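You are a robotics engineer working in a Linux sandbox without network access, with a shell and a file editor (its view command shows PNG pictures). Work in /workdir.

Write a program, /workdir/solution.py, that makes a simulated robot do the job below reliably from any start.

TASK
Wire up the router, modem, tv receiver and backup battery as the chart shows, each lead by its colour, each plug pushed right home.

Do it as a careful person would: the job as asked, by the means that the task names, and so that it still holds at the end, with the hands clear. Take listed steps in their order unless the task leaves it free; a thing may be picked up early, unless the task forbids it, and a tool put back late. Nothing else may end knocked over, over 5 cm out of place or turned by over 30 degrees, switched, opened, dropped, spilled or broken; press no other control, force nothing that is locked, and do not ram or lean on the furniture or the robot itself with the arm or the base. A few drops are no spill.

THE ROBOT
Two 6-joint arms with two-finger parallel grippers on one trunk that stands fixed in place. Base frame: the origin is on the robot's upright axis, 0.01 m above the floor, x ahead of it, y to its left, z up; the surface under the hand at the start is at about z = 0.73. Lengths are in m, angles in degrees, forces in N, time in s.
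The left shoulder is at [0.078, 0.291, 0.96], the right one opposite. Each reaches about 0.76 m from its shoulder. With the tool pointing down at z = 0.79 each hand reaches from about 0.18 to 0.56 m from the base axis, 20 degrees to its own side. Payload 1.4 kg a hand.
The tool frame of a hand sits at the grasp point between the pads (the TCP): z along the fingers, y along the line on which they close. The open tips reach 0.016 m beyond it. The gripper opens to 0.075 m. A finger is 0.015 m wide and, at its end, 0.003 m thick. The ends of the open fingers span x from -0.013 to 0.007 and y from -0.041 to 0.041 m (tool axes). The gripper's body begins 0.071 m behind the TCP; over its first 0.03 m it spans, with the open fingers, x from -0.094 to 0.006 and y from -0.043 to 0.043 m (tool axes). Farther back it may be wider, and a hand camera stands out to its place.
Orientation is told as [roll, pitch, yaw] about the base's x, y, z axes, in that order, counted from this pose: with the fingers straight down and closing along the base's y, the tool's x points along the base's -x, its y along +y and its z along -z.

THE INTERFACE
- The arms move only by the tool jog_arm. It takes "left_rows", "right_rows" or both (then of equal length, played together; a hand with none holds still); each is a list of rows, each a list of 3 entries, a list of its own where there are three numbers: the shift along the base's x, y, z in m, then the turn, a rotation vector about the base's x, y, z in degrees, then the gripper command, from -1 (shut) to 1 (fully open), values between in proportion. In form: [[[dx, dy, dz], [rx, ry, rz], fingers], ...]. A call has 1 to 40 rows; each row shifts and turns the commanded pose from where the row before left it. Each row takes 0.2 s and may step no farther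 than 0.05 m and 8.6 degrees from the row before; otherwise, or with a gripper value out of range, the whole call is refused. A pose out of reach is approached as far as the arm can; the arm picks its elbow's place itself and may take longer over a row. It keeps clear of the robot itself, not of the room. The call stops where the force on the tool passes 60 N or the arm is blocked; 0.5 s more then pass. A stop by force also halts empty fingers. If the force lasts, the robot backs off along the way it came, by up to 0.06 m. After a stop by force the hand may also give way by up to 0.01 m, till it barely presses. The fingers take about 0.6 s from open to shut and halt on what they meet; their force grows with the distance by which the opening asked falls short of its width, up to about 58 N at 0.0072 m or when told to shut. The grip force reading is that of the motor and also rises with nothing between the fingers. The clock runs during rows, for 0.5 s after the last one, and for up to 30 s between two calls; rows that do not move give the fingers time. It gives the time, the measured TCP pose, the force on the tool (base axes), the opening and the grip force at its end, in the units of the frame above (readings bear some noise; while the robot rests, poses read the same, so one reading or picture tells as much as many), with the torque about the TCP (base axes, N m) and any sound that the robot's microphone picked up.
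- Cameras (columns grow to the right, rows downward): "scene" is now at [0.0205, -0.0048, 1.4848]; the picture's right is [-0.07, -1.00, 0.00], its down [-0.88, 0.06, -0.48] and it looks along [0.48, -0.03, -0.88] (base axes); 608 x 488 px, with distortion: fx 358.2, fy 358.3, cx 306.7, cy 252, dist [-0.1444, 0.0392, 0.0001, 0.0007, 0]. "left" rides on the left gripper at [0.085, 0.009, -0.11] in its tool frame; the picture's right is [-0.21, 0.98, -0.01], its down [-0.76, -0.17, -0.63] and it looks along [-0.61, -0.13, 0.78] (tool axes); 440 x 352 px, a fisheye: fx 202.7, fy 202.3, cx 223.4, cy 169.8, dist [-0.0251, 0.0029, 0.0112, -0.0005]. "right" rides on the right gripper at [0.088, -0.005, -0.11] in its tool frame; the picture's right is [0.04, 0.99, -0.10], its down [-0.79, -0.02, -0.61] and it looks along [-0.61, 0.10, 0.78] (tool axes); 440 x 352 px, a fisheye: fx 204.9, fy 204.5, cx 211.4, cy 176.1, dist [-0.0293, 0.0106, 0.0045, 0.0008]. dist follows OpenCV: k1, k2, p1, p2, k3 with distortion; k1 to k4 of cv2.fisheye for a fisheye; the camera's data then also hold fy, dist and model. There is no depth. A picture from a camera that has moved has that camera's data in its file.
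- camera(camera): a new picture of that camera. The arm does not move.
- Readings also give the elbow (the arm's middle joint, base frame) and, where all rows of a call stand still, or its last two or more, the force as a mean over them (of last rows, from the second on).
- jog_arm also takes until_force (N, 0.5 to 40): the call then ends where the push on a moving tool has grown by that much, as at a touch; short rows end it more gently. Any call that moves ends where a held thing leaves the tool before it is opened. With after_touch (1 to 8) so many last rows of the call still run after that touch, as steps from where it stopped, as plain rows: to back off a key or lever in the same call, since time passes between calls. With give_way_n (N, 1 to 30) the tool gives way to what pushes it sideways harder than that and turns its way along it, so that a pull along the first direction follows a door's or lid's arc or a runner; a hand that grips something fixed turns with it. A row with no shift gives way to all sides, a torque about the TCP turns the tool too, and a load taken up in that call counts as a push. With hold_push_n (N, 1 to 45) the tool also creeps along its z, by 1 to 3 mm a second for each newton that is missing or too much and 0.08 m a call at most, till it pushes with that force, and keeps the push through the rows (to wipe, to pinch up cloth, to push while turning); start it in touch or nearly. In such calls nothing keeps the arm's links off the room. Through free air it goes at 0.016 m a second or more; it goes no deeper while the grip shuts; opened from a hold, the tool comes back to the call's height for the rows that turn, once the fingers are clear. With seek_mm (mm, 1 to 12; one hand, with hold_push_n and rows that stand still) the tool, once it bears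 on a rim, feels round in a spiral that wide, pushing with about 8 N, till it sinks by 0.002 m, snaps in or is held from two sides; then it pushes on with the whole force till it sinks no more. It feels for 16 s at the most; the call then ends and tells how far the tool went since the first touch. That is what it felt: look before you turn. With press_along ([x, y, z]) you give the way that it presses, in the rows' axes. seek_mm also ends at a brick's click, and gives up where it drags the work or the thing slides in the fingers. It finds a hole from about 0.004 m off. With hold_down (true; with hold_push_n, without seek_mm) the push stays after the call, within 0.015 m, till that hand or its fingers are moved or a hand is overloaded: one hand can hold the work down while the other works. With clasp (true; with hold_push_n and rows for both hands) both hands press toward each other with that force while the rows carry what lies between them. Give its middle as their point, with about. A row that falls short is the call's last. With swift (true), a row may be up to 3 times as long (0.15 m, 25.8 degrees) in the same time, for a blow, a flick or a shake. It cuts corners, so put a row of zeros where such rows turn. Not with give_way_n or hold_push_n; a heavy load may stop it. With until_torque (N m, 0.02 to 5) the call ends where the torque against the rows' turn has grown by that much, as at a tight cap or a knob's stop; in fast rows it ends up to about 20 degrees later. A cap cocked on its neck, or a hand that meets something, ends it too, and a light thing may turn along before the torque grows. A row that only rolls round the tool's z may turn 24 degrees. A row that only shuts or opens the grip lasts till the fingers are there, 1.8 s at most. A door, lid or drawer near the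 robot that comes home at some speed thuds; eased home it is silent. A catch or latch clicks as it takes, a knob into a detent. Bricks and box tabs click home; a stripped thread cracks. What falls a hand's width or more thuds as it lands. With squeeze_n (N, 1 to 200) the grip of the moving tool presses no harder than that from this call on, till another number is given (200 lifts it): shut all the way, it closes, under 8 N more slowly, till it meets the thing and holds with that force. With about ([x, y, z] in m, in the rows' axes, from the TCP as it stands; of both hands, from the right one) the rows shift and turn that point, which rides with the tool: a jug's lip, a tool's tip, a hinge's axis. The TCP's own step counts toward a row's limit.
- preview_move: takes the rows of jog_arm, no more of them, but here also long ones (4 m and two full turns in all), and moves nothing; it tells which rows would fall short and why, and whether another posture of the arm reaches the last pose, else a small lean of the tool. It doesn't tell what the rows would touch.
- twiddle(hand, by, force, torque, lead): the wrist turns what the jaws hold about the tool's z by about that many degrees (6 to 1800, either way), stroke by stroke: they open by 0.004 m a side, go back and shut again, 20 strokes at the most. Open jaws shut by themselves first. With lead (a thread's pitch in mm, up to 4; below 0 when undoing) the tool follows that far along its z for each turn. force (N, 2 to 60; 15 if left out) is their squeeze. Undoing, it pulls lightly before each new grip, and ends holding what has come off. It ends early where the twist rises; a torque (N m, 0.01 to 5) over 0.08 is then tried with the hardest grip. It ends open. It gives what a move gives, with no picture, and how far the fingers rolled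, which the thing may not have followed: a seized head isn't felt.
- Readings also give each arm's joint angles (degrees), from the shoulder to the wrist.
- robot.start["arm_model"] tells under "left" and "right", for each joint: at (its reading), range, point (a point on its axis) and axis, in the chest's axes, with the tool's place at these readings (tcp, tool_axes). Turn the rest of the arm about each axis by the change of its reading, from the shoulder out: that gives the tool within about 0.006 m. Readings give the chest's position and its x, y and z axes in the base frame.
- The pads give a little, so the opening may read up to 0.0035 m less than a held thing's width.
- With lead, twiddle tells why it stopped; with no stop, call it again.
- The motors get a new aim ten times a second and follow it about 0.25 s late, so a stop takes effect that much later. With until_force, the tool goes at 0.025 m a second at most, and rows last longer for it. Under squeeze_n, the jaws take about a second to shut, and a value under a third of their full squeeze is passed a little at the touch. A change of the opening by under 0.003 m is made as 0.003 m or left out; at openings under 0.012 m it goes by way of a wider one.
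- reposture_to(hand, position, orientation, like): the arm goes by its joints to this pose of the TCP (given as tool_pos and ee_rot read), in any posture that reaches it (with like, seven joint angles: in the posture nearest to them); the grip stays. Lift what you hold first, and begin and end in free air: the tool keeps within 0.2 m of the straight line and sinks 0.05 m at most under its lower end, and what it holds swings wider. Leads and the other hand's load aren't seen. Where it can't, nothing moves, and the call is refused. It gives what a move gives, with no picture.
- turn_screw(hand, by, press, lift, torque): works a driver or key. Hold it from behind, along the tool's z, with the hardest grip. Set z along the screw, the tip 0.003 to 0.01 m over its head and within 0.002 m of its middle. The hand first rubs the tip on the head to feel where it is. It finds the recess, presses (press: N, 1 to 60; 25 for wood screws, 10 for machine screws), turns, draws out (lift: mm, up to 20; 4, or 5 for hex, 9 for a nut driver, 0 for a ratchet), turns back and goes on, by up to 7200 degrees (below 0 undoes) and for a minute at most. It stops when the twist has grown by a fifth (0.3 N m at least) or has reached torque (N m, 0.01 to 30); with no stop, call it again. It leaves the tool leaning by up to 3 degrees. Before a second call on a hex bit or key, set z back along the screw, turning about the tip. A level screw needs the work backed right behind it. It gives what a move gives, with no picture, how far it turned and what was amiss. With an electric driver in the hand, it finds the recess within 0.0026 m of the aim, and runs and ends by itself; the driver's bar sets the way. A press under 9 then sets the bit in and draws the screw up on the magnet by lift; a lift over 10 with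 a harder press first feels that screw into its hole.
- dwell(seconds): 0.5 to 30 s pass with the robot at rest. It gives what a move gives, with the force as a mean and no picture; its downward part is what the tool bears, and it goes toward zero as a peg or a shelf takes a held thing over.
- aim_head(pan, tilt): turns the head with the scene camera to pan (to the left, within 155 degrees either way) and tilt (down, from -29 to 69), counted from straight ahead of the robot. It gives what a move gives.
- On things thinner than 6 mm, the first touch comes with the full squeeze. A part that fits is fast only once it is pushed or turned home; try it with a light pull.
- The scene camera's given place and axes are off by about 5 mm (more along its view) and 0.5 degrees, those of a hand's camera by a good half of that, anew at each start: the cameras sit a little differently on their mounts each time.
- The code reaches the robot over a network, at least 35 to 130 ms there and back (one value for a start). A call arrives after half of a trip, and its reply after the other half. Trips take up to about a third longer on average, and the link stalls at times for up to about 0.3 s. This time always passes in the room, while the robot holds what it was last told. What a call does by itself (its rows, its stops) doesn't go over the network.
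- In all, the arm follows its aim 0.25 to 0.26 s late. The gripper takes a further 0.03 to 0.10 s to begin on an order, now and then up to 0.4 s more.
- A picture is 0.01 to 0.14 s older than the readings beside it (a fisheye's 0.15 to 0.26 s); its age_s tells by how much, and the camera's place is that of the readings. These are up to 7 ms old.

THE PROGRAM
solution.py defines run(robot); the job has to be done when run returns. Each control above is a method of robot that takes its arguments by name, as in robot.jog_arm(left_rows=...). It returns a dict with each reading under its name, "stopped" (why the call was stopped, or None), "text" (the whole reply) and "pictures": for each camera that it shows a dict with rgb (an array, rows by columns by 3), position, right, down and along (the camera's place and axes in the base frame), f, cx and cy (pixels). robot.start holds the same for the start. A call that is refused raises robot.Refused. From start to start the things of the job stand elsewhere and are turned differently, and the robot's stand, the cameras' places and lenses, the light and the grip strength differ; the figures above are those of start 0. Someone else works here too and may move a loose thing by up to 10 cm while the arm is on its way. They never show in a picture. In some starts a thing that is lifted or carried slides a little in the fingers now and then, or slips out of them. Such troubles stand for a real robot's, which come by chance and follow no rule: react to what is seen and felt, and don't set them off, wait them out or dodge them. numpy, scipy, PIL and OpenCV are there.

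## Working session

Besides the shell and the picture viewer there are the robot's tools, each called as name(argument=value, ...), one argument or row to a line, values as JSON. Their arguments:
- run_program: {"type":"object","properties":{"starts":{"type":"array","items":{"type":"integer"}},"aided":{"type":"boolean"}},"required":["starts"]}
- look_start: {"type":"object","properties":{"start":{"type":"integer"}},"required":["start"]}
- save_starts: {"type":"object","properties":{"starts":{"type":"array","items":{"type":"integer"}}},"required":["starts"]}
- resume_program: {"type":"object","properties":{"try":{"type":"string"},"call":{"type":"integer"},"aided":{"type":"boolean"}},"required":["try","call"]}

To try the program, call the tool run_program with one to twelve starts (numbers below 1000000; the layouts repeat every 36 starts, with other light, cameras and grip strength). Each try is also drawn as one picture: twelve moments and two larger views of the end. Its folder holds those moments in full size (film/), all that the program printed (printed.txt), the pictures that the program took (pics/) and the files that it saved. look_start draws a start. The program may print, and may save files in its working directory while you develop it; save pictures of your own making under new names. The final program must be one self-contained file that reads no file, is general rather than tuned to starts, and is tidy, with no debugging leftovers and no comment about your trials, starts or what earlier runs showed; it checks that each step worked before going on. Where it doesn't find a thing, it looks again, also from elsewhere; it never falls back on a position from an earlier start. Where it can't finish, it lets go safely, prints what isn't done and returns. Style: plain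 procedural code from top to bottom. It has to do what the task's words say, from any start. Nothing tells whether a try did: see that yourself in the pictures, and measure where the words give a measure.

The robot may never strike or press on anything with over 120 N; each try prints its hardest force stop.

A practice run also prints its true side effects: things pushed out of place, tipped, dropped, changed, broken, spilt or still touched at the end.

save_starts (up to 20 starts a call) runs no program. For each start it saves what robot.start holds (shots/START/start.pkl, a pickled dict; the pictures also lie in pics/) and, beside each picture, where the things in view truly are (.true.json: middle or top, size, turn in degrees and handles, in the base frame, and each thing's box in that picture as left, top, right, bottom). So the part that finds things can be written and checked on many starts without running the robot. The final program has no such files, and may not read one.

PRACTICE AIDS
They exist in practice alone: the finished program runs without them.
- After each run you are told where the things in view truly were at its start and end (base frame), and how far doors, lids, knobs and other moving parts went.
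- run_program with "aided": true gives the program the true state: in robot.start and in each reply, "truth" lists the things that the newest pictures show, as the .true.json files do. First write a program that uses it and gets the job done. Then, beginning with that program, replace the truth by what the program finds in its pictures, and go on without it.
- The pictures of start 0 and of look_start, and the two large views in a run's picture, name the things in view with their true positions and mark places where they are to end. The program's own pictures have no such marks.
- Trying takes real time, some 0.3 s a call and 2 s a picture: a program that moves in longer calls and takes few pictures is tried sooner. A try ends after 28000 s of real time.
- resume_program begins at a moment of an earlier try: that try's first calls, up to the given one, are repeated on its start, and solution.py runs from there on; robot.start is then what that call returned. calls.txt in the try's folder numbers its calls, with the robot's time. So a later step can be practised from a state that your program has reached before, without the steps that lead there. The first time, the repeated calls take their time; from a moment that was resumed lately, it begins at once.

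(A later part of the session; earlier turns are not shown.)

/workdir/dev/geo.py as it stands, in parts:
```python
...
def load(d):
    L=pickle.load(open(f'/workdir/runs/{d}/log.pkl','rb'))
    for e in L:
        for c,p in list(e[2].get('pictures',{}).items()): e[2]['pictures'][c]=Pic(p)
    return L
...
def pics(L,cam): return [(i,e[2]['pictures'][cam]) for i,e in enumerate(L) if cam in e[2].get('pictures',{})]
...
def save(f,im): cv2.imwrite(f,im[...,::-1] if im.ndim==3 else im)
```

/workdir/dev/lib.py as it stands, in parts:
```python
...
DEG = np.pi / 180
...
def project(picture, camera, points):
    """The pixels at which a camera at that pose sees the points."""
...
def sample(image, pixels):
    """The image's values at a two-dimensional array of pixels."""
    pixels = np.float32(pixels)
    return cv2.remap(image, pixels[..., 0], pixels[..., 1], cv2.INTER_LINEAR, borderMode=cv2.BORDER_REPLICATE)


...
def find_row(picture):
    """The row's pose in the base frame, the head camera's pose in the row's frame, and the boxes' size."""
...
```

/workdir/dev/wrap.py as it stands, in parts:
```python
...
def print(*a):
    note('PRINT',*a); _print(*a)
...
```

```bash
cd /workdir/dev; cat src/60_insert.py src/70_main.py; cat wrap.py build.py
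```

```text
# ---------------------------------------------------------------- plugging in

# How hard the nose is held against a box while it feels for the socket, and the arm's stiffness there in N/m.
LIGHT_PUSH = np.array([3.0, 0, 0])
SPRING = np.array([0, 200, 450])


def nose_at(job, grip):
    """Where the held plug's nose is, from the socket's mouth."""
    return (inverse(grip.mouth) @ tool_now(job, grip.hand) @ grip.nose)[:3, 3]


def with_nose_at(grip, offset, axes=np.eye(3)):
    """The tool's pose with the nose at this offset from the socket's mouth."""
    return grip.mouth @ make_pose(offset, axes) @ inverse(grip.nose)


def sight_socket(job, grip, socket):
    """Notes where the socket's mouth lies by the arm's own reckoning, from what the hand's camera sees."""
    seen = place_hand(job, grip.hand, look(job, grip.hand))
    grip.mouth = make_pose(socket.place)
    if seen is not None:
        grip.mouth = tool_now(job, grip.hand) @ inverse(seen) @ grip.mouth
    note("    sight", seen is not None and step_between(make_pose(socket.place), grip.mouth) / U6, "nose", nose_at(job, grip) / MM, dev_plug(job, grip.hand))  # DEV


def press(job, grip, force, rows=3):
    """Lets the nose press with a force, from where the joints stand."""
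    joints = joints_now(job, grip.hand)
    goal = joints + job.bias[grip.hand] + lead_for(job, grip.hand, joints, np.asarray(force, float), grip.nose[:3, 3])
    aim_at(job, grip.hand, *np.linspace(joints_for(grip.hand, job.aim[grip.hand]), goal, rows + 1)[1:])


def feel_for_socket(job, grip, sunk):
    """Slides the nose to and fro over the box's front, line by line, till it is deeper than sunk or is held."""
    nose, span = nose_at(job, grip), 2.5 * MM
    drag, way = np.array([0, 1.5, 2.2]), np.array([0, np.sign(nose[1]), -np.sign(nose[2])])
    for _ in range(36):
        if nose[0] > sunk or "snap" in job.sounds:
            return True
        way[1] = -way[1]
        if nose[2] * way[2] > span:
            way[2], span = -way[2], span + 1.5 * MM
        if span > 8 * MM or held_width(job, grip.hand) < 8:
            break
        wanted = np.array([0, way[1] * (1.3 * MM + 0.4 * span) - nose[1], way[2] * 1.1 * MM])
        press(job, grip, LIGHT_PUSH + way * drag + SPRING * wanted)
        moved = nose_at(job, grip) - nose
        nose, sunk = nose + moved, min(sunk, nose[0] + 3 * MM)
        note("      feel", (nose / MM).round(1), (way * drag)[1:].round(1))  # DEV
        if drag[1] > 3.8 and abs(moved[1]) < 1.2 * MM:
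            return True
        drag = np.clip(drag + 0.8 * SPRING * (wanted - moved) * way, 0.3, 7)
    return False


def push_home(job, grip):
    """Pushes the plug on, ever harder and at last rocking it, till it is heard to snap in."""
    lever = grip.nose[:3, :3].T @ (grip.nose[:3, 3] - tips_in_tool(0)[:3, 3])
    droop = np.clip(0.6 * nose_at(job, grip)[2] / lever[0], -8 * DEG, 8 * DEG)
    for force, pitch, yaw in ((6, 0, 0), (10, 0, 0), (13, 0, 0), (16, 0, 0), (18, 0, 0), (17, 4, 0), (17, -4, 0), (18, 0, 3), (18, 0, -3)):
        if "snap" in job.sounds:
            break
        goal = with_nose_at(grip, nose_at(job, grip) + [3 * MM, 0, 0], rot_z(yaw * DEG) @ rot_y(pitch * DEG - droop))
        lead = lead_for(job, grip.hand, joints_to_read(job, grip.hand, goal), np.array([force, 0, 0]), grip.nose[:3, 3])
        ease(job, grip.hand, goal, lead, stride=0.009)
        note("      push", force, pitch, yaw, step_between(grip.mouth, tool_now(job, grip.hand) @ grip.nose) / U6, dev_plug(job, grip.hand))  # DEV
        if job.state["stopped"] or np.linalg.norm(nose_at(job, grip)[1:]) > 10 * MM:
            break
    press(job, grip, [1, 0, 0], 4)
    press(job, grip, [0, 0, 0], 1)
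    note("    rest", (nose_at(job, grip) / MM).round(1), dev_plug(job, grip.hand))  # DEV
    return "snap" in job.sounds


def back_off(job, grip):
    """Draws the nose straight back from the box."""
    for force in (0, 4, 8, 12):
        goal = with_nose_at(grip, nose_at(job, grip) * [0, 1, 1] - [10 * MM, 0, 0])
        ease(job, grip.hand, goal, lead_for(job, grip.hand, joints_now(job, grip.hand), np.array([-force, 0, 0]), grip.nose[:3, 3]))
        if nose_at(job, grip)[0] < -4 * MM:
            return


def plug_in(job, plug, grip):
    """Brings the held plug to its socket and pushes it home; if that fails, lays it down again."""
    hand, socket = grip.hand, socket_for(job, plug)
    _, height, length = PLUGS[plug.kind][:3]
    grip.nose = grip.held @ make_pose(np.array([HALF_BODY + length, 0, height / 2 - 0.7]) * job.size * MM)
    grip.mouth = make_pose(socket.place)
    before = with_nose_at(grip, [-14 * MM, 0, 0])
    travel(job, hand, before, by=round_the_front(job, hand, before))
    sunk = 2.5 * MM
    for _ in range(2):
        if abs(held_width(job, hand) - PLUGS[plug.kind][0]) > 2:
            break
        sight_socket(job, grip, socket)
        job.sounds = job.sounds.replace("snap", "")
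        settle(job, hand, with_nose_at(grip, [-5 * MM, 0, 0]), 1.5 * MM)
        ease(job, hand, with_nose_at(grip, [3 * MM, 0, 0]), stride=0.003)
        note("    touch", (nose_at(job, grip) / MM).round(1))  # DEV
        press(job, grip, LIGHT_PUSH)
        note("    light", (nose_at(job, grip) / MM).round(1))  # DEV
        if not feel_for_socket(job, grip, sunk):
            back_off(job, grip)
            break
        if push_home(job, grip):
            socket.filled = True
            note("  IN", socket.name, plug.colour, plug.kind, hand, "off", (nose_at(job, grip) / MM - [length * job.size, 0, 0]).round(1))  # DEV
            set_fingers(job, hand, 0.03)
            move(job, hand, shifted(tool_now(job, hand), [-0.008, 0, 0.025]), raised(shifted(tool_now(job, hand), [-0.025, 0, 0])))
            return True
        sunk = nose_at(job, grip)[0] + 2.5 * MM
        back_off(job, grip)
    plug.place, plug.heading = socket.place - [0.04, 0, 0.022], 0.0
    lay_down(job, plug, grip)
    return False


# ---------------------------------------------------------------- the job

def survey(job):
    """Finds the boxes and reads the chart, turning the head if need be; tells whether both were made out."""
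    pan, tilt = job.state["head pan, tilt"]
    for left, up in ((0, 0), (0, 0), (0, 5), (8, 0), (-8, 0), (0, -5), (14, 8), (-14, 8)):
        if left or up:
            job.state = job.robot.aim_head(pan=pan + left, tilt=min(tilt - up, 68))
        picture = look(job, "scene")
        row = find_row(picture)
        chart = row and read_chart(picture, row[1])
        if chart:
            job.row, job.head, job.size = row
            job.colours, job.chart = chart[0], np.array([chart[1].min(0) - 0.01, chart[1].max(0) + 0.01])
            return True
    return False


def list_sockets(job):
    """The sockets from left to right, each with its lead's colour and the hands that can push a plug into it."""
    sockets = []
    for box in BOXES:
        for label, kind, y in box[8]:
            place = on_box(box, [0, y, SOCKET_Z], job.size)
            play = {hand: leeway(job, hand, tool_for(place - [0.022, 0, 0.005], 0, TILT)) for hand in SIDE}
            hands = [hand for hand in sorted(SIDE, key=lambda hand: -play[hand]) if play[hand] >= min(8 * DEG, max(play.values()))]
            sockets.append(SimpleNamespace(name=f"{box[0]} {label}", kind=kind, place=place, hands=hands,
                                           colour=job.colours[len(sockets)], filled=False))
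    return sockets


def next_plug(job, setbacks):
    """The colour to go on with, and its plug if the head sees one: short, half-done and free-lying leads first."""
    options = []
    for colour in sorted({socket.colour for socket in job.sockets if not socket.filled}):
        ends = [socket for socket in job.sockets if socket.colour == colour]
        cost = 4 * np.linalg.norm(ends[0].place - ends[1].place) - any(socket.filled for socket in ends) + 0.7 * setbacks[colour]
        plugs = find_plugs(job, job.scene, colour)[:sum(not socket.filled for socket in ends)]
        options.append((cost + 4, colour, None))
        for plug in plugs:
            socket = socket_for(job, plug)
            sights = socket.place + corners((-3, -15), np.arange(-16, 17, 2), (0, 15)) * MM - job.scene.eye
            others = np.max([found for other, found in job.scene.maps.items() if other != colour], axis=0)
            barred = value_at(job.scene, others, job.scene.eye + sights * (6 * MM - job.scene.eye[2]) / sights[:, 2:]).max()
            trouble = 4 * crowding(plug, -22, 24) + 1.5 * barred + 2 * np.linalg.norm(plug.place - socket.place) - 2 * plug.score
            options.append((cost + trouble + (not carrying_grips(job, plug)), colour, plug))
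    return min(options, key=lambda option: option[0])[1:]


def wire_up(job):
    """Plugs in one plug after another, looking at the table anew before each."""
    setbacks = dict.fromkeys(job.colours, 0)
    for _ in range(30):
        if len(filled(job)) == len(job.sockets):
            return
        job.scene = head_view(job)
        colour, plug = next_plug(job, setbacks)
        note("NEXT", colour, plug and (plug.kind, plug.place[:2] / MM, round(wrapped(plug.heading) / DEG), round(plug.score, 2)), setbacks[colour])  # DEV
        taken = plug and fetch(job, plug, 0.05 + 0.03 * setbacks[colour])
        if taken and plug_in(job, *taken):
            setbacks[colour] = 0
            continue
        setbacks[colour] += 1
        note("  SETBACK")  # DEV
        if not taken:
            job.scene = head_view(job)
            again = plug and search_any_plug(job, job.scene, colour, plug.place, 6 * MM)
            if plug is None or again.score > plug.score - 0.15:
                draw_out(job, colour, again)


def run(robot):
    if "_SNAP" in globals(): return wire_up(resume(robot))  # DEV
    job = begin(robot)
    for hand in SIDE:
        park(job, hand)
    if not survey(job):
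        print("Not done: the boxes and the chart could not be made out, so no lead is plugged in.")
        return
    for hand in SIDE:
        calibrate(job, hand)
        park(job, hand)
    job.sockets = list_sockets(job)
    note("size", job.size, ["".join(h[0] for h in s.hands) for s in job.sockets])  # DEV
    wire_up(job)
    for hand in SIDE:
        park(job, hand)
    look(job, "scene")  # DEV
    for socket in job.sockets:
        if not socket.filled:
            print(f"Not done: the {socket.colour} lead is not plugged into {socket.name}.")


import pickle as _pk, sys as _sys, traceback as _tb, copy as _cp
np.set_printoptions(precision=2,suppress=True,linewidth=200)
_JOB=[None]
class _Log:
    def __init__(s,robot):
        s.r=robot; s.log=[('start',{},dict(robot.start),None,'')]; s.start=robot.start; s.Refused=robot.Refused
    def __getattr__(s,n):
        f=getattr(s.r,n)
        def g(**k):
            r=f(**k); j=_JOB[0]; snap=None
            if j is not None:
                snap=_cp.deepcopy({a:b for a,b in vars(j).items() if a not in('robot','scene','reach')}) if n=='camera' else {'aim':dict(j.aim)}
            e=dict(r)
            if n=='camera': e['pictures']={c:{a:b for a,b in p.items() if a!='rgb'}|{'png':cv2.imencode('.png',p['rgb'])[1]} for c,p in r['pictures'].items()}
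            s.log.append((n,k,e,snap,'/'.join(x.name for x in _tb.extract_stack()[-7:-1])))
            return r
        return g
_run=run; _begin=begin; _print=print; _OUT=[None]
def begin(robot):
    _JOB[0]=_begin(robot); return _JOB[0]
def note(*a):
    j=_JOB[0]; _print(f"[{len(j.robot.log)-1} {j.state['clock']}]" if j else '',*a,file=_OUT[0],flush=True)
def print(*a):
    note('PRINT',*a); _print(*a)
def run(robot):
    R=_Log(robot); _OUT[0]=open('out.txt','w')
    try: _run(R)
    except Exception: note(_tb.format_exc()); raise
    finally:
        _pk.dump(R.log,open('log.pkl','wb')); _OUT[0].close()
U6=np.repeat([MM,DEG],3)
def dev_plug(job,h):
    s=job.state
    P=[t for t in s.get('truth',[]) if 'plug' in t['name']]
    t=min(P,key=lambda t:np.linalg.norm(np.subtract(t['centre'],s[h+'_tool_pos'])),default=None)
    q=joints_now(job,h)
    F=np.linalg.lstsq(np.transpose([lead_for(job,h,q,f,tips_in_tool(0)[:3,3])/FRICTION for f in np.eye(3)]),lag_of(job,h)/FRICTION,rcond=None)[0]
    return f"F{F.round(1)} w{s[h+'_grip_width']/MM:.1f}"+(f" T{t['centre']} {t['yaw']} {t.get('tilt')}" if t else '')
def dev_view(job,p):
    v=p.view;im=np.uint8(np.clip(v.rgb*140,0,255))
    a=(p.place-v.grid[0,0])[1::-1]/v.cell;b=a+np.array([np.sin(p.heading),np.cos(p.heading)])*30
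    cv2.line(im,tuple(np.int32(a*16)),tuple(np.int32(b*16)),(255,0,255),1,cv2.LINE_AA,4)
    job.robot.log[-1][2]['view']=cv2.imencode('.jpg',im[::-1,::-1,::-1])[1]
    note('    see',p.kind,(p.place[:2]/MM).round(1),round(wrapped(p.heading)/DEG),'score',round(getattr(p,'score',0),2),'crowd',round(float(crowding(p,-22,24)),2))
import sys,glob,pickle,base64
src=''.join(open(f).read() for f in sorted(glob.glob('/workdir/dev/src/*.py'))).rstrip()+'\n'
clean=''.join(l for l in src.splitlines(True) if not l.rstrip().endswith('# DEV'))
open('/workdir/dev/lib.py','w').write(src+'def note(*a): print(*a)\n')
a=sys.argv[1:]
extra=''
for x in list(a):
    if ':' in x:
        a.remove(x);r,i=x.split(':');i=int(i)
        L=pickle.load(open(f'/workdir/runs/{r}/log.pkl','rb'))
        assert L[i][0]=='camera',[(k,L[k][0]) for k in range(i-3,i+4)]
        extra=f"\n_SNAP={base64.b64encode(pickle.dumps(L[i][3]))!r}\n"+'''
def resume(robot):
    import base64
    _JOB[0]=SimpleNamespace(**_pk.loads(base64.b64decode(_SNAP)));_JOB[0].robot=robot;_JOB[0].reach={}
    return _JOB[0]
'''
if a:
    if a[0]=='final': open('/workdir/solution.py','w').write(clean)
    else: open('/workdir/solution.py','w').write(src+'\n\n'+''.join(open('/workdir/dev/'+f).read() for f in a if f!='dev')+open('/workdir/dev/wrap.py').read()+extra)
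```

View /workdir/start0/pics/000_scene.png

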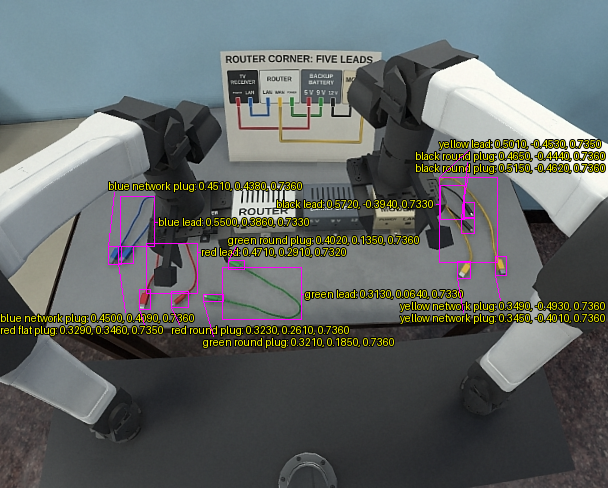

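```bash
cd /workdir/dev; ls; ls ../runs | tail -30; cat heads.py ins.py show.sh; ls ../shots | head -50
```

```text
base0.py
base1.py
build.py
d1.py
d2.py
d3.py
d4.py
d5.py
d6.py
d7.py
d8.py
ed.py
f1.py
f2.py
geo.py
h1.py
h2.py
heads.py
held_016.pkl
hv.py
ins.py
k1.py
k2.py
k3.py
k4.py
k5.py
kin.py
kin0.py
last.sh
lib.py
m1.py
m2.py
m3.py
marks0.py
mont.py
mounts016.pkl
old_40_plugs.py
ov.py
show.sh
src
t1.py
wrap.py
x1.py
x2.py
x3.py
x4.py
x5.py
xc.py
xh.py
003_start0
004_start0
004_start1
004_start10
004_start11
004_start2
004_start3
004_start4
004_start5
004_start6
004_start7
004_start8
004_start9
005_start0
006_start0
007_start0
008_start0
009_start0
010_start0
011_start0
012_start0
013_start0
014_start0
015_start0
016_start0
016_start4
from lib import *
from geo import *
import sys
r=sys.argv[1];a,b=int(sys.argv[2]),int(sys.argv[3]);y0,y1=(float(sys.argv[4]),float(sys.argv[5])) if len(sys.argv)>5 else (-.6,.6)
L=load(r);ims=[];last=-9
for i,pic in pics(L,'scene'):
    if not a<=i<=b or L[i][3] is None or 'head' not in L[i][3]: continue
    if i==last+1: last=i;continue
    last=i;job=jobat(L,i);c=.002
    g=np.stack(np.meshgrid(np.arange(.18,-.30,-c),np.arange(y1,y0,-c),[.006],indexing='ij'),-1)[:,:,0]
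    im=sample(pic['rgb'],project(pic,job.head,g));im=np.uint8(np.clip(im*(150/np.median(im)),0,255));cv2.putText(im,str(i),(3,14),0,.5,(255,0,255));ims.append(np.pad(im,((1,1),(1,1),(0,0))))
n=max(1,1850//ims[0].shape[1]);n=min(n,len(ims));ims+=[ims[0]*0]*(-len(ims)%n)
save('/tmp/m.png',np.vstack([np.hstack(ims[i:i+n]) for i in range(0,len(ims),n)]))
import sys,re
for r in sys.argv[1:]:
    cur=None;col='';sh='';fl=''
    for l in open(f'/workdir/runs/{r}/out.txt'):
        if not l.startswith('['): continue
        i=l[1:].split()[0];t=l.split(']',1)[1];v=[[round(float(x)) for x in g.split()[:3]] for g in re.findall(r'\[([-0-9. e+]+)\]',t)]
        w=t.split()
        if w[0]=='NEXT': col=w[1]
        if w[0]=='down:': fl=w[2]
        if w[0]=='shut:': sh=f'fl{fl} w{w[2]} a{w[4]} t{w[-1]}'
        if w[0]=='sight':
            if cur is None: cur=f'{i} {col} {sh} t{w[-1]}'
            cur+=' |';n=0
        if cur is None: continue
        if w[0]=='light': cur+=f' L{v[0]}';last=v[0]
        if w[0]=='feel': n+=1;last=v[0]
        if w[0]=='push':
            if w[1]=='6' and n: cur+=f' f{n}{last}';n=0
            p=f' P{w[1]},{w[2]},{w[3]}'
        if w[0]=='rest': cur+=f'{p} R{v[0]}'
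        if w[0] in('IN','lay'): print((cur+(f' f{n}' if n else '')+' '+w[0]).replace(', ',','));cur=None
#!/bin/bash
# show.sh run from to [grep -v pattern]
awk -v a=$2 -v b=$3 '{n=substr($1,2)+0; if(n>=a&&n<=b) print}' /workdir/runs/$1/out.txt | sed -E 's/np.float(64|32)//g; s/array//g; s/ +/ /g; s/\[ /[/g; s/^\[([0-9]+) [0-9.]+\]/\1/; s/\. /.0 /g' | grep -vE "${4:-zzzz}" | cut -c1-${W:-150}
0
1
10
11
12
13
14
15
16
17
18
19
2
20
21
22
23
24
25
26
27
28
29
3
30
31
32
33
34
35
4
5
6
7
8
9
```

```bash
cd /workdir/dev; export OMP_NUM_THREADS=1; cat geo.py d8.py; python3 build.py; ls ../runs/004_start1 ../runs/004_start1/pics; cat ../shots/0/pics/*scene*.true.json | head -c 2500
```

```text
import numpy as np, cv2, pickle, json
from scipy.spatial.transform import Rotation as Rot
np.set_printoptions(precision=4,suppress=True,linewidth=200)
class Pic(dict):
    def __missing__(s,k):
        if k!='rgb': raise KeyError(k)
        return cv2.imdecode(s['png'],1)
def load(d):
    L=pickle.load(open(f'/workdir/runs/{d}/log.pkl','rb'))
    for e in L:
        for c,p in list(e[2].get('pictures',{}).items()): e[2]['pictures'][c]=Pic(p)
    return L
def jobat(L,i):
    from types import SimpleNamespace
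    import copy
    return SimpleNamespace(**copy.deepcopy(L[i][3]))
def pics(L,cam): return [(i,e[2]['pictures'][cam]) for i,e in enumerate(L) if cam in e[2].get('pictures',{})]
def campose(p): return np.array([p['right'],p['down'],p['along']]).T,np.array(p['position'])
def lens(p,X):
    x,y,z=X[...,0],X[...,1],X[...,2];k=p['dist']
    if p['model']=='fisheye':
        r=np.hypot(x,y)+1e-12;t=np.arctan2(r,z);t2=t*t
        s=t*(1+t2*(k[0]+t2*(k[1]+t2*(k[2]+t2*k[3]))))/r
        u,v=x*s,y*s
    else:
        x=x/z;y=y/z;r2=x*x+y*y;s=1+r2*(k[0]+r2*(k[1]+r2*k[4]))
        u=x*s+2*k[2]*x*y+k[3]*(r2+2*x*x);v=y*s+k[2]*(r2+2*y*y)+2*k[3]*x*y
    return np.stack([p['f']*u+p['cx'],p['fy']*v+p['cy']],-1)
def proj(p,P,pose=None):
    R,t=pose or campose(p); return lens(p,(np.asarray(P)-t)@R)
def ortho(p,o,du,dv,w,h,pose=None):
    P=np.array(o)+np.arange(w)[None,:,None]*np.array(du)+np.arange(h)[:,None,None]*np.array(dv)
    uv=proj(p,P,pose).astype(np.float32)
    return cv2.remap(p['rgb'],uv[...,0],uv[...,1],cv2.INTER_CUBIC)
def save(f,im): cv2.imwrite(f,im[...,::-1] if im.ndim==3 else im)
from lib import *
from geo import *
import time,sys
print(tool_at('left',np.array([68,2,20,-42,0,0])*DEG)[:3,3])
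for s in map(int,sys.argv[1:]):
    L=load(f'004_start{s}');i,pic=pics(L,'scene')[1]
    job=SimpleNamespace(errors=np.zeros(22),reach={})
    job.row,job.head,job.size=find_row(pic);c=read_chart(pic,job.head)
    job.colours, job.chart = c[0], np.array([c[1].min(0) - 0.01, c[1].max(0) + 0.01])
    job.sockets=list_sockets(job);print(s,["".join(h[0] for h in s.hands) for s in job.sockets])
    t=time.time();job.scene=table_view(job,pic,job.head,np.ones(pic['rgb'].shape[:2],bool),[0.02,0],[.26,.6],.002);t1=time.time()
    print(next_plug(job,dict.fromkeys(job.colours,0))[0],t1-t,time.time()-t1)
    for c in sorted(set(job.colours)):
        for p in find_plugs(job,job.scene,c)[:2]:
            t=time.time();g=choose_grip(job,p,.05);l=g and not g.final and plan_laying(job,p,g)
            print(' ',c,p.kind[0],(p.place[:2]/MM).round(),round(wrapped(p.heading)/DEG),'cr %.2f'%crowding(p,-22,24),g and (g.hand,'FINAL' if g.final else (round(g.turned),round(g.tilt/DEG),round(float(g.cost),1))),l and (round(float(l[0]),1),(l[1][:2]/MM).round().tolist(),round(wrapped(l[2])/DEG)),len(lead_spots(job.scene,c)),'%.1fs'%(time.time()-t))
../runs/004_start1:
calls.txt
film
film.png
log.pkl
pics
printed.txt
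solution.py

../runs/004_start1/pics:
000_left.json
000_left.png
000_right.json
000_right.png
000_scene.json
000_scene.png
003_scene.json
003_scene.png
{"time_s": 0.0, "things": [{"name": "blue lead", "centre": [0.55, 0.386, 0.733], "corners": [[0.615, 0.353, 0.732], [0.621, 0.385, 0.732], [0.472, 0.43, 0.736], [0.47, 0.398, 0.736]], "top_z": 0.736, "box": [120, 196, 154, 246]}, {"name": "blue network plug", "centre": [0.45, 0.409, 0.736], "size": [0.014, 0.012, 0.05], "yaw": 61.0, "tilt": 90, "foot_top_z": [0.73, 0.742], "box": [118, 246, 133, 263]}, {"name": "blue network plug", "centre": [0.451, 0.438, 0.736], "size": [0.014, 0.012, 0.05], "yaw": 70.0, "tilt": 90, "foot_top_z": [0.73, 0.742], "box": [108, 246, 121, 264]}, {"name": "red lead", "centre": [0.471, 0.291, 0.732], "corners": [[0.34, 0.242, 0.736], [0.588, 0.279, 0.732], [0.589, 0.313, 0.732], [0.35, 0.343, 0.735]], "top_z": 0.736, "box": [146, 243, 197, 293]}, {"name": "red round plug", "centre": [0.323, 0.261, 0.736], "size": [0.012, 0.012, 0.046], "yaw": 41.0, "tilt": 90, "foot_top_z": [0.73, 0.743], "box": [171, 291, 188, 307]}, {"name": "red flat plug", "centre": [0.329, 0.346, 0.735], "size": [0.016, 0.01, 0.046], "yaw": 81.0, "tilt": 90, "foot_top_z": [0.73, 0.74], "box": [139, 289, 150, 309]}, {"name": "green lead", "centre": [0.313, 0.064, 0.733], "corners": [[0.29, -0.008, 0.732], [0.391, 0.118, 0.736], [0.315, 0.165, 0.736], [0.265, 0.013, 0.732]], "top_z": 0.736, "box": [222, 267, 301, 319]}, {"name": "green round plug", "centre": [0.321, 0.185, 0.736], "size": [0.012, 0.012, 0.046], "yaw": -17.0, "tilt": 90, "foot_top_z": [0.73, 0.742], "box": [203, 294, 223, 301]}, {"name": "green round plug", "centre": [0.402, 0.135, 0.736], "size": [0.012, 0.012, 0.046], "yaw": -33.0, "tilt": 90, "foot_top_z":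 [0.73, 0.742], "box": [228, 260, 244, 269]}, {"name": "black lead", "centre": [0.572, -0.394, 0.733], "corners": [[0.535, -0.457, 0.736], [0.627, -0.356, 0.732], [0.604, -0.333, 0.732], [0.484, -0.434, 0.736]], "top_z": 0.736, "box": [440, 185, 464, 219]}, {"name": "black round plug", "centre": [0.515, -0.462, 0.736], "size": [0.012, 0.012, 0.046], "yaw": 103.0, "tilt": 90, "foot_top_z": [0.73, 0.743], "box": [463, 202, 474, 217]}, {"name": "black round plug", "centre": [0.465, -0.444, 0.736], "size": [0.012, 0.012, 0.046], "yaw": 119.0, "tilt": 90, "foot_top_z": [0.73, 0.742], "box": [461, 218, 474, 233]}, {"name": "yellow lead", "centre": [0.501, -0.453, 0.735], "corners": [[0.371, -0.493, 0.736], [0.615, -0.458, 0.732], [0.613, -0.411, 0.735], [0.361, -0.417, 0.736]], "top_z": 0.74, "box": [439, 177, 497, 262]}, {"name": "yellow netwo
```

```bash
cd /workdir/dev; export OMP_NUM_THREADS=1; cat > tv.py <<'E'
from lib import *
from geo import *
ims=[]
for s in range(12):
    L=load(f'004_start{s}');i,pic=pics(L,'scene')[1]
    row,head,size=find_row(pic);c=.002
    g=np.stack(np.meshgrid(np.arange(.22,-.26,-c),np.arange(.62,-.62,-c),[.006],indexing='ij'),-1)[:,:,0]
    im=sample(pic['rgb'],project(pic,head,g));im=np.uint8(np.clip(im*(150/np.median(im)),0,255))
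    cv2.putText(im,f"{s} {row[:2,3].round(3)} {np.arctan2(row[1,0],row[0,0])/DEG:.0f}",(200,14),0,.5,(255,0,255));ims.append(np.pad(im,((1,1),(1,1),(0,0))))
save('/tmp/m.png',np.vstack([np.hstack(ims[i:i+3]) for i in range(0,12,3)]))
E
python3 tv.py
```

```text
(no output)
```

View /tmp/m.png

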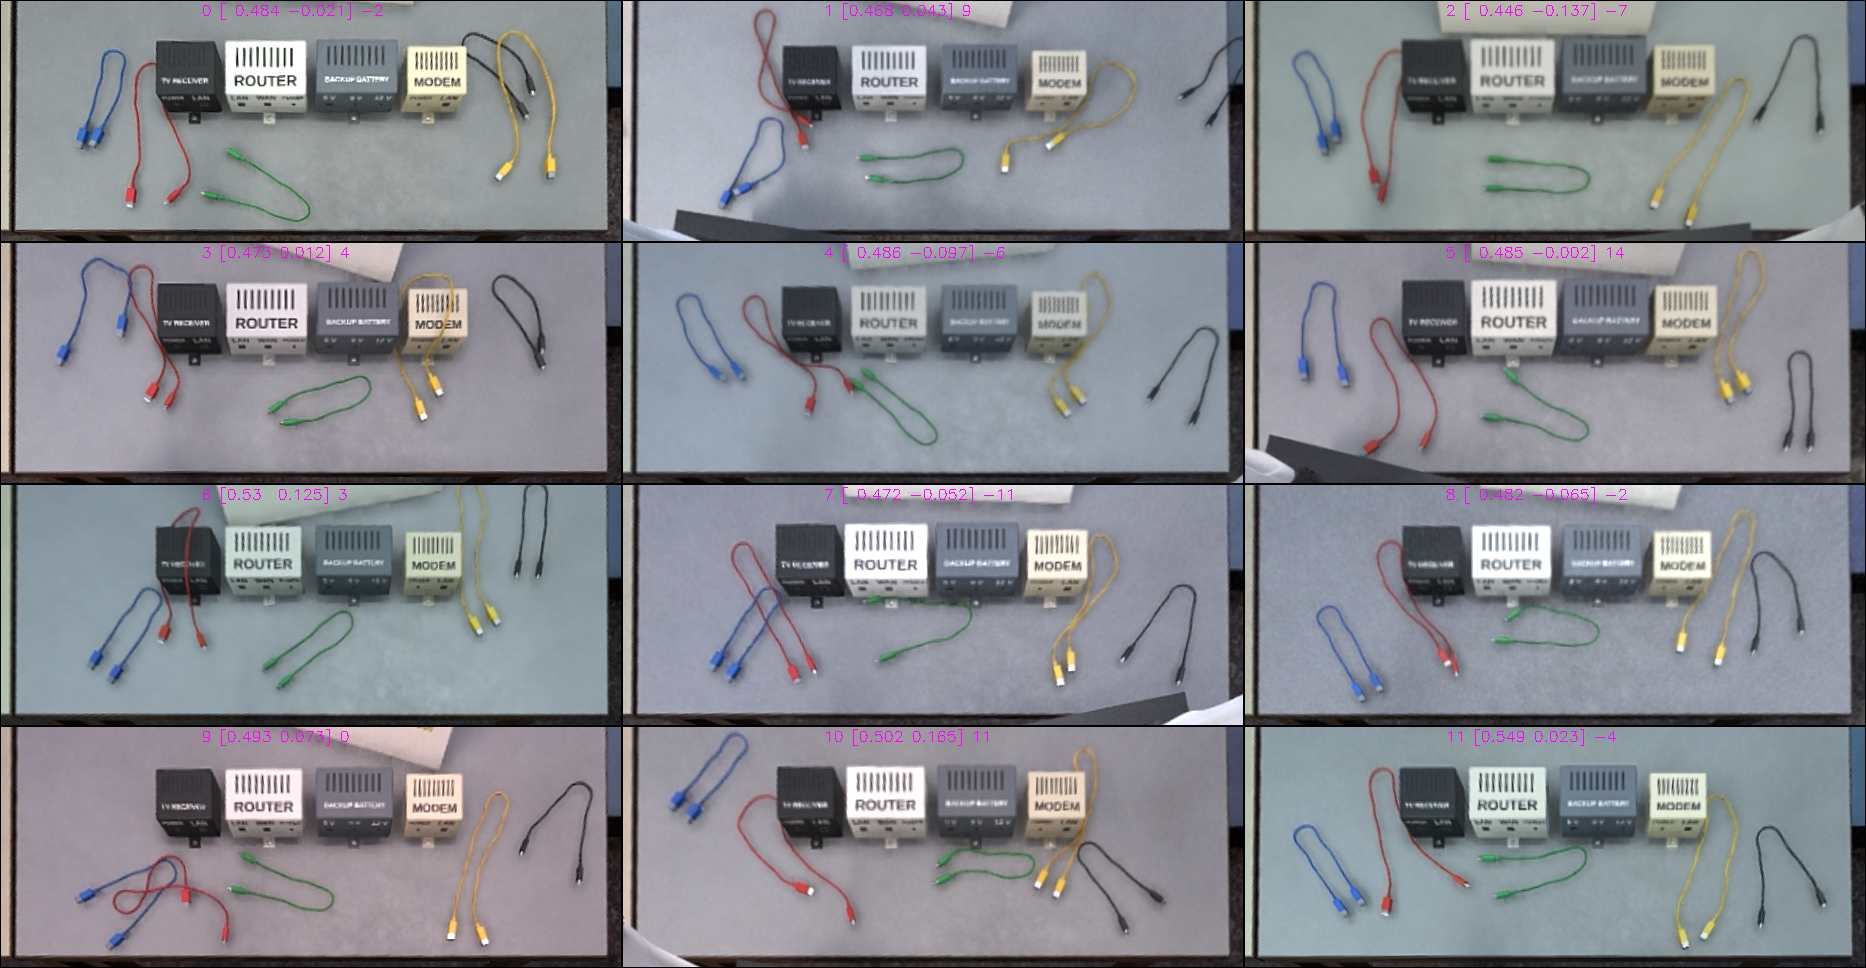

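```bash
cd /workdir/dev; export OMP_NUM_THREADS=1; python3 heads.py 016_start0 0 700; python3 -c "
import cv2;print(cv2.imread('/tmp/m.png').shape)"
```

```text
(2178, 1806, 3)
```

View /tmp/m.png

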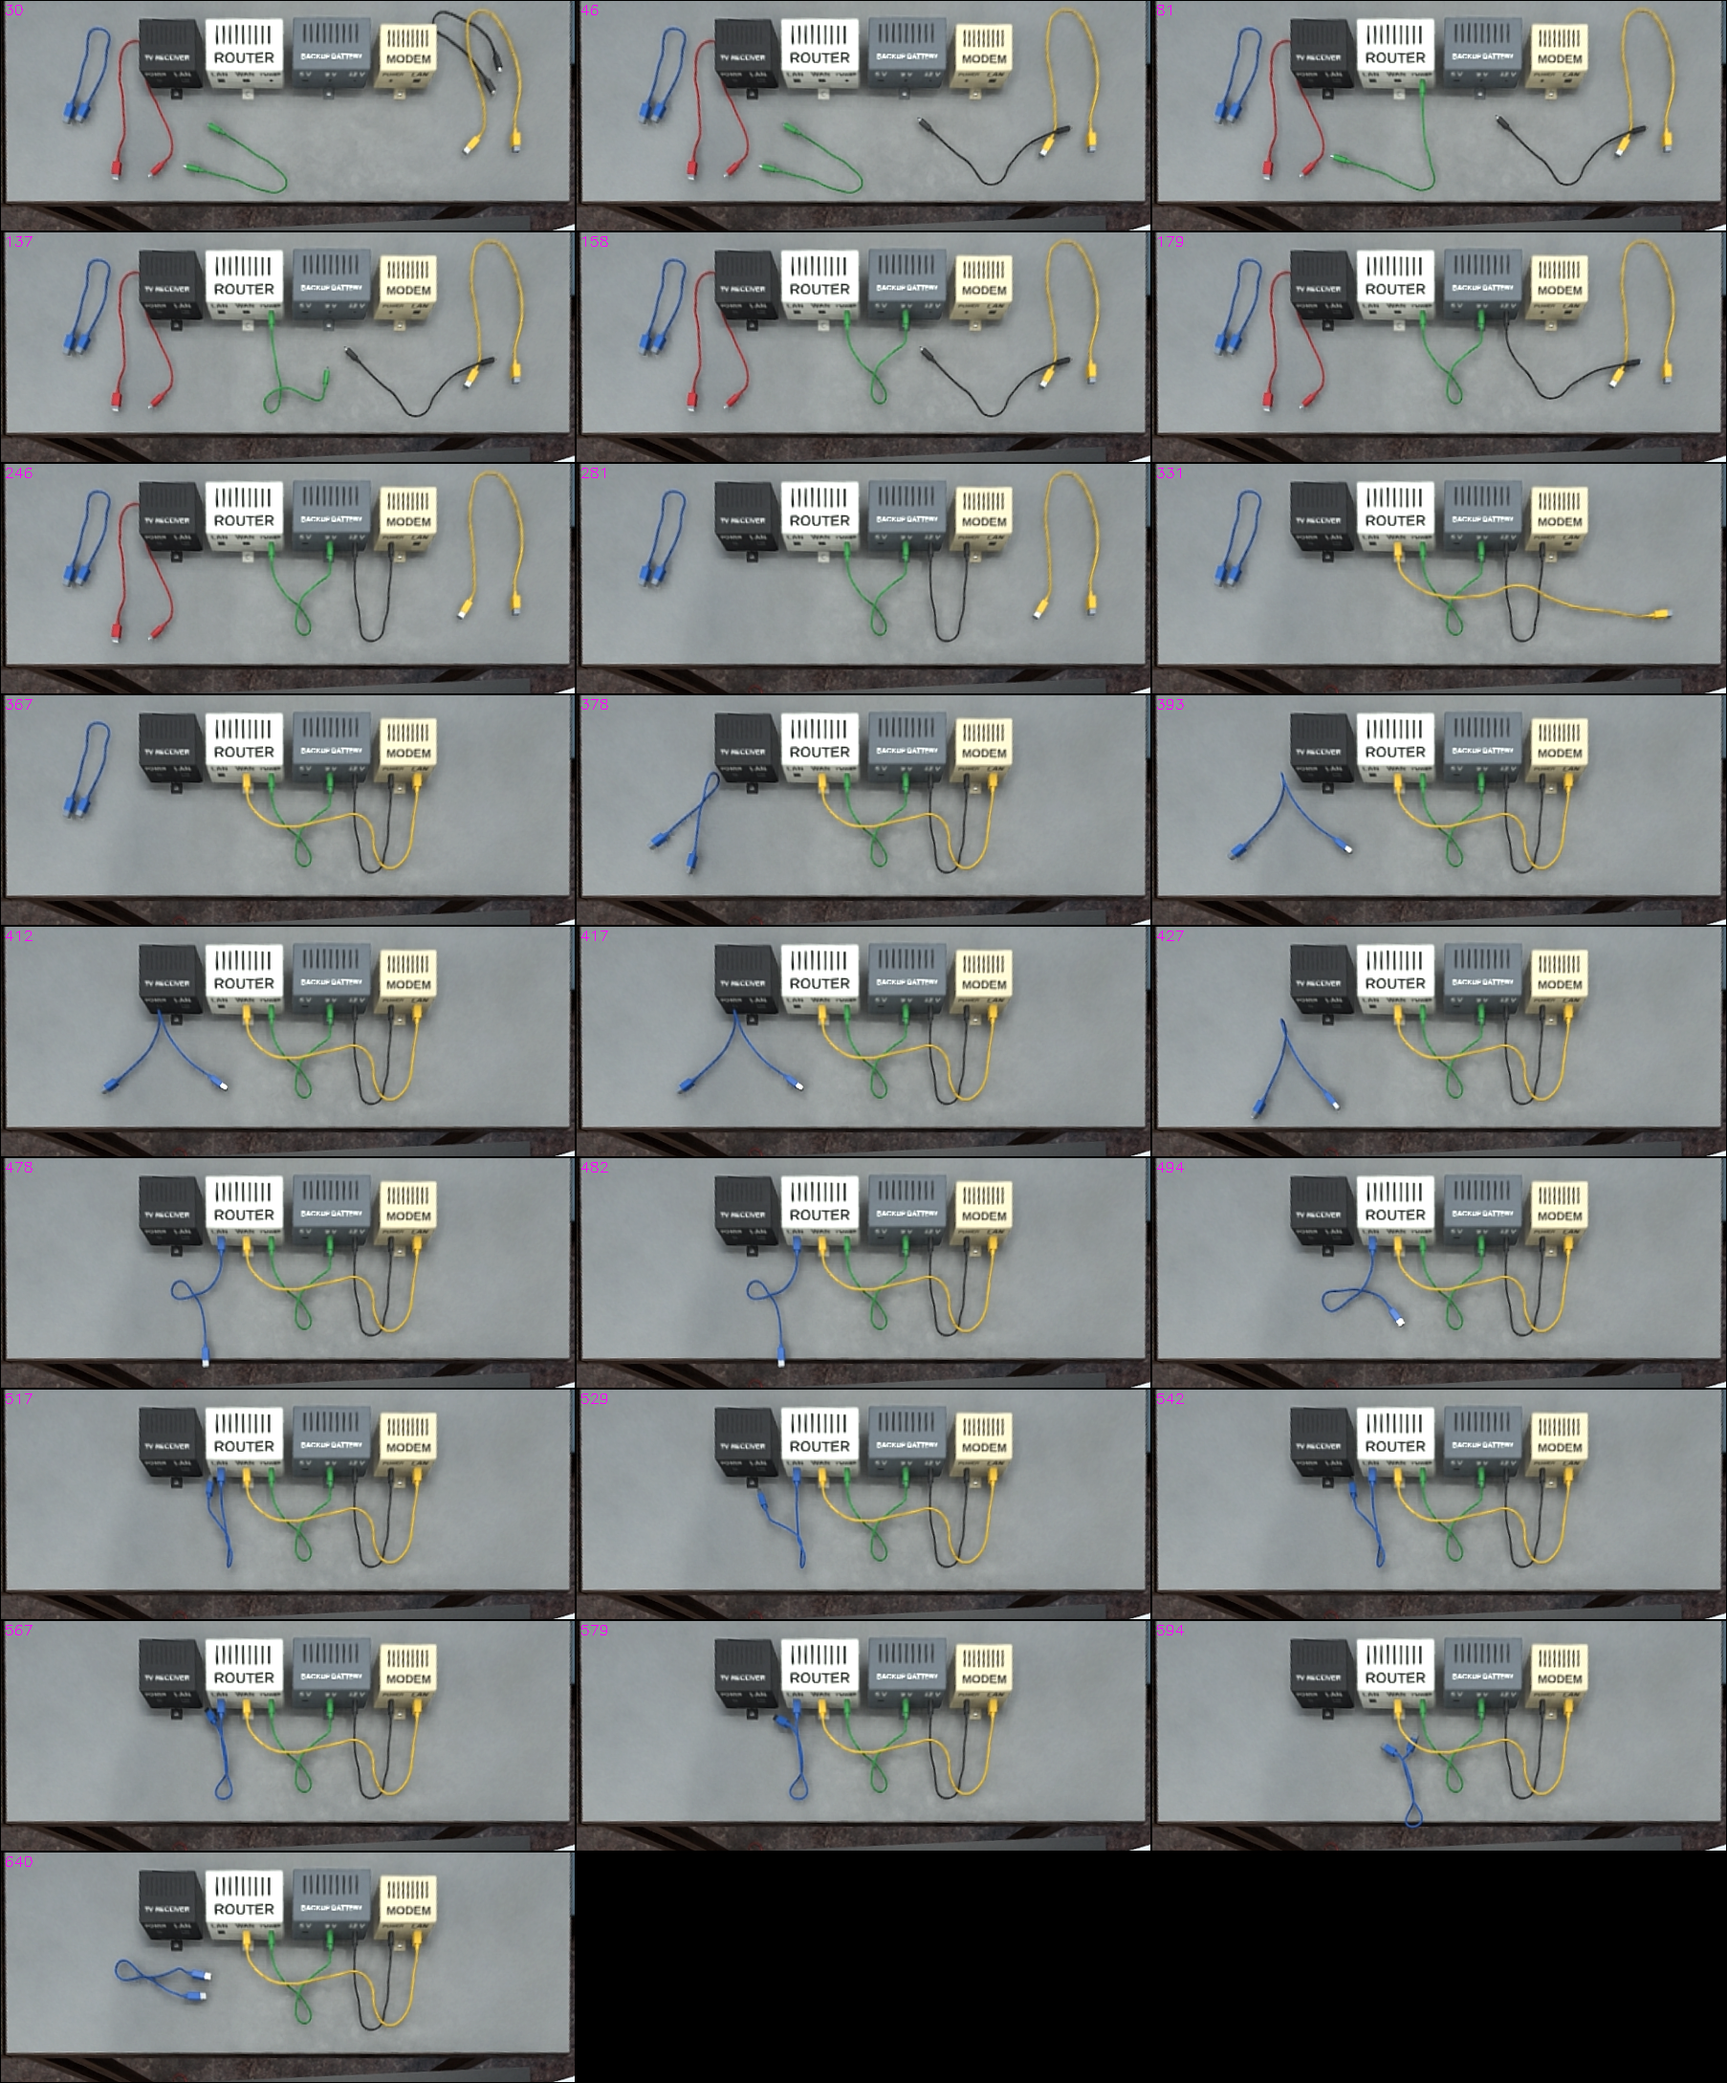

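```bash
cd /workdir/dev; W=260 ./show.sh 016_start0 567 579; echo; W=300 ./show.sh 016_start4 580 598; echo; W=300 ./show.sh 016_start4 765 773;  grep -h STOPPED ../runs/016_start*/out.txt | cut -c1-170
```

```text
568 NEXT blue ('network', ([-16., 164.]), 33, 0.81) 5
568 SETBACK
569 draw out blue [-60.0 138.] 0.003 left 33
571 see lead [-60.8 135.8] 7 score 0 crowd 0.15
573 down: floor 2.2 miss [-3.6 0.51 -0.0 ] F[4.7 -0.3 -8.9] w19.1 T[0.465, 0.138, 0.743] -59.0 71
574 shut: width 3.4 ahead -0.2 z 2.0 F[4.4 -0.2 -8.4] w2.5 T[0.465, 0.131, 0.743] -53.0 71
574 lay at [-124.0 225.] 10 cost 0.6 lean 0.0
575 STOPPED left stopped in row 6 (left hand): the force on the tool passed its limit at 60 N (the readings are from after the stop); the commanded pose is now the measured one {}
575 laid F[0.0 0.0 0.] w2.5 T[0.461, 0.131, 0.746] -53.0 58
579 NEXT blue ('network', ([-28., 172.]), 62, 0.84) 6
579 SETBACK

581 see network [-92.5 268.8] 25 score 0.81 crowd 0.0
583 down: floor 1.2 miss [-2.32 -0.45 0.02] F[3.7 0.5 -8.3] w25.2 T[0.416, 0.171, 0.755] -154.0 84
584 shut: width 12.1 ahead 6.2 z 0.9 F[3.5 0.5 -7.8] w10.3 T[0.417, 0.17, 0.755] -160.0 84
584 lay at [-124.0 325.] 60 cost 0.8 lean 0.8726646259971648
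585 laid F[7.5 -1.4 -8.7] w10.3 T[0.385, 0.23, 0.758] -44.0 86
586 STOPPED left None {'left hand out of reach, approached as far as the arm can': 'row 1 (row 1: joint 4 at its end (1 is at the shoulder); short by 0.0 m and 4.0 degrees)'}
588 see network [-112.8 334.0 ] 72 score 0.77 crowd 0.26
588 grip ('left', (0, 15, (3.7)))
590 see network [-124.0 330.3] 65 score 0.79 crowd 0.07
594 down: floor -3.2 miss [0.06 -1.4 -0.01] F[1.6 -1.8 -6.4] w24.8 T[0.395, 0.225, 0.755] -75.0 84
595 shut: width 12.1 ahead 3.5 z -3.5 F[1.2 -1.5 -5.5] w10.3 T[0.397, 0.224, 0.754] -140.0 84
595 lay at [-147.0 300.] 70 cost 1.1 lean 0.8726646259971648
596 STOPPED left stopped in row 15 (left hand): the force on the tool passed its limit at 60 N (the readings are from after the stop); the commanded pose is now the measured one {}
596 laid F[0.0 0.0 0.] w10.3 T[0.352, 0.2, 0.76] -33.0 92

765 see network [-135.2 287.8] 47 score 0.76 crowd 0.01
768 down: floor 0.9 miss [-0.94 1.15 0.01] F[2.8 0.8 -7.3] w25.2 T[0.378, 0.193, 0.755] -134.0 84
769 shut: width 12.4 ahead 7.5 z 0.7 F[2.6 0.8 -7.0 ] w10.6 T[0.38, 0.191, 0.755] -130.0 84
769 lay at [-124.0 325.] 60 cost 0.8 lean 0.8726646259971648
770 laid F[7.5 -1.3 -7.5] w10.5 T[0.384, 0.229, 0.758] -45.0 84
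771 STOPPED left None {'left hand out of reach, approached as far as the arm can': 'row 1 (row 1: joint 4 at its end (1 is at the shoulder); short by 0.0 m and 5.0 degrees)'}
773 see network [-112.8 335.5] 72 score 0.78 crowd 0.25
773 grip ('left', 'FINAL')
[575 1041.2]     STOPPED left stopped in row 6 (left hand): the force on the tool passed its limit at 60 N (the readings are from after the stop); the commanded pose is n
[586 965.6]     STOPPED left None {'left hand out of reach, approached as far as the arm can': 'row 1 (row 1: joint 4 at its end (1 is at the shoulder); short by 0.0 m an
[596 980.0]     STOPPED left stopped in row 15 (left hand): the force on the tool passed its limit at 60 N (the readings are from after the stop); the commanded pose is n
[728 1217.9]     STOPPED right None {'right hand out of reach, approached as far as the arm can': "row 1 (row 1: the arm can't take that pose from this posture; short by 
[771 1298.7]     STOPPED left None {'left hand out of reach, approached as far as the arm can': 'row 1 (row 1: joint 4 at its end (1 is at the shoulder); short by 0.0 m a
```

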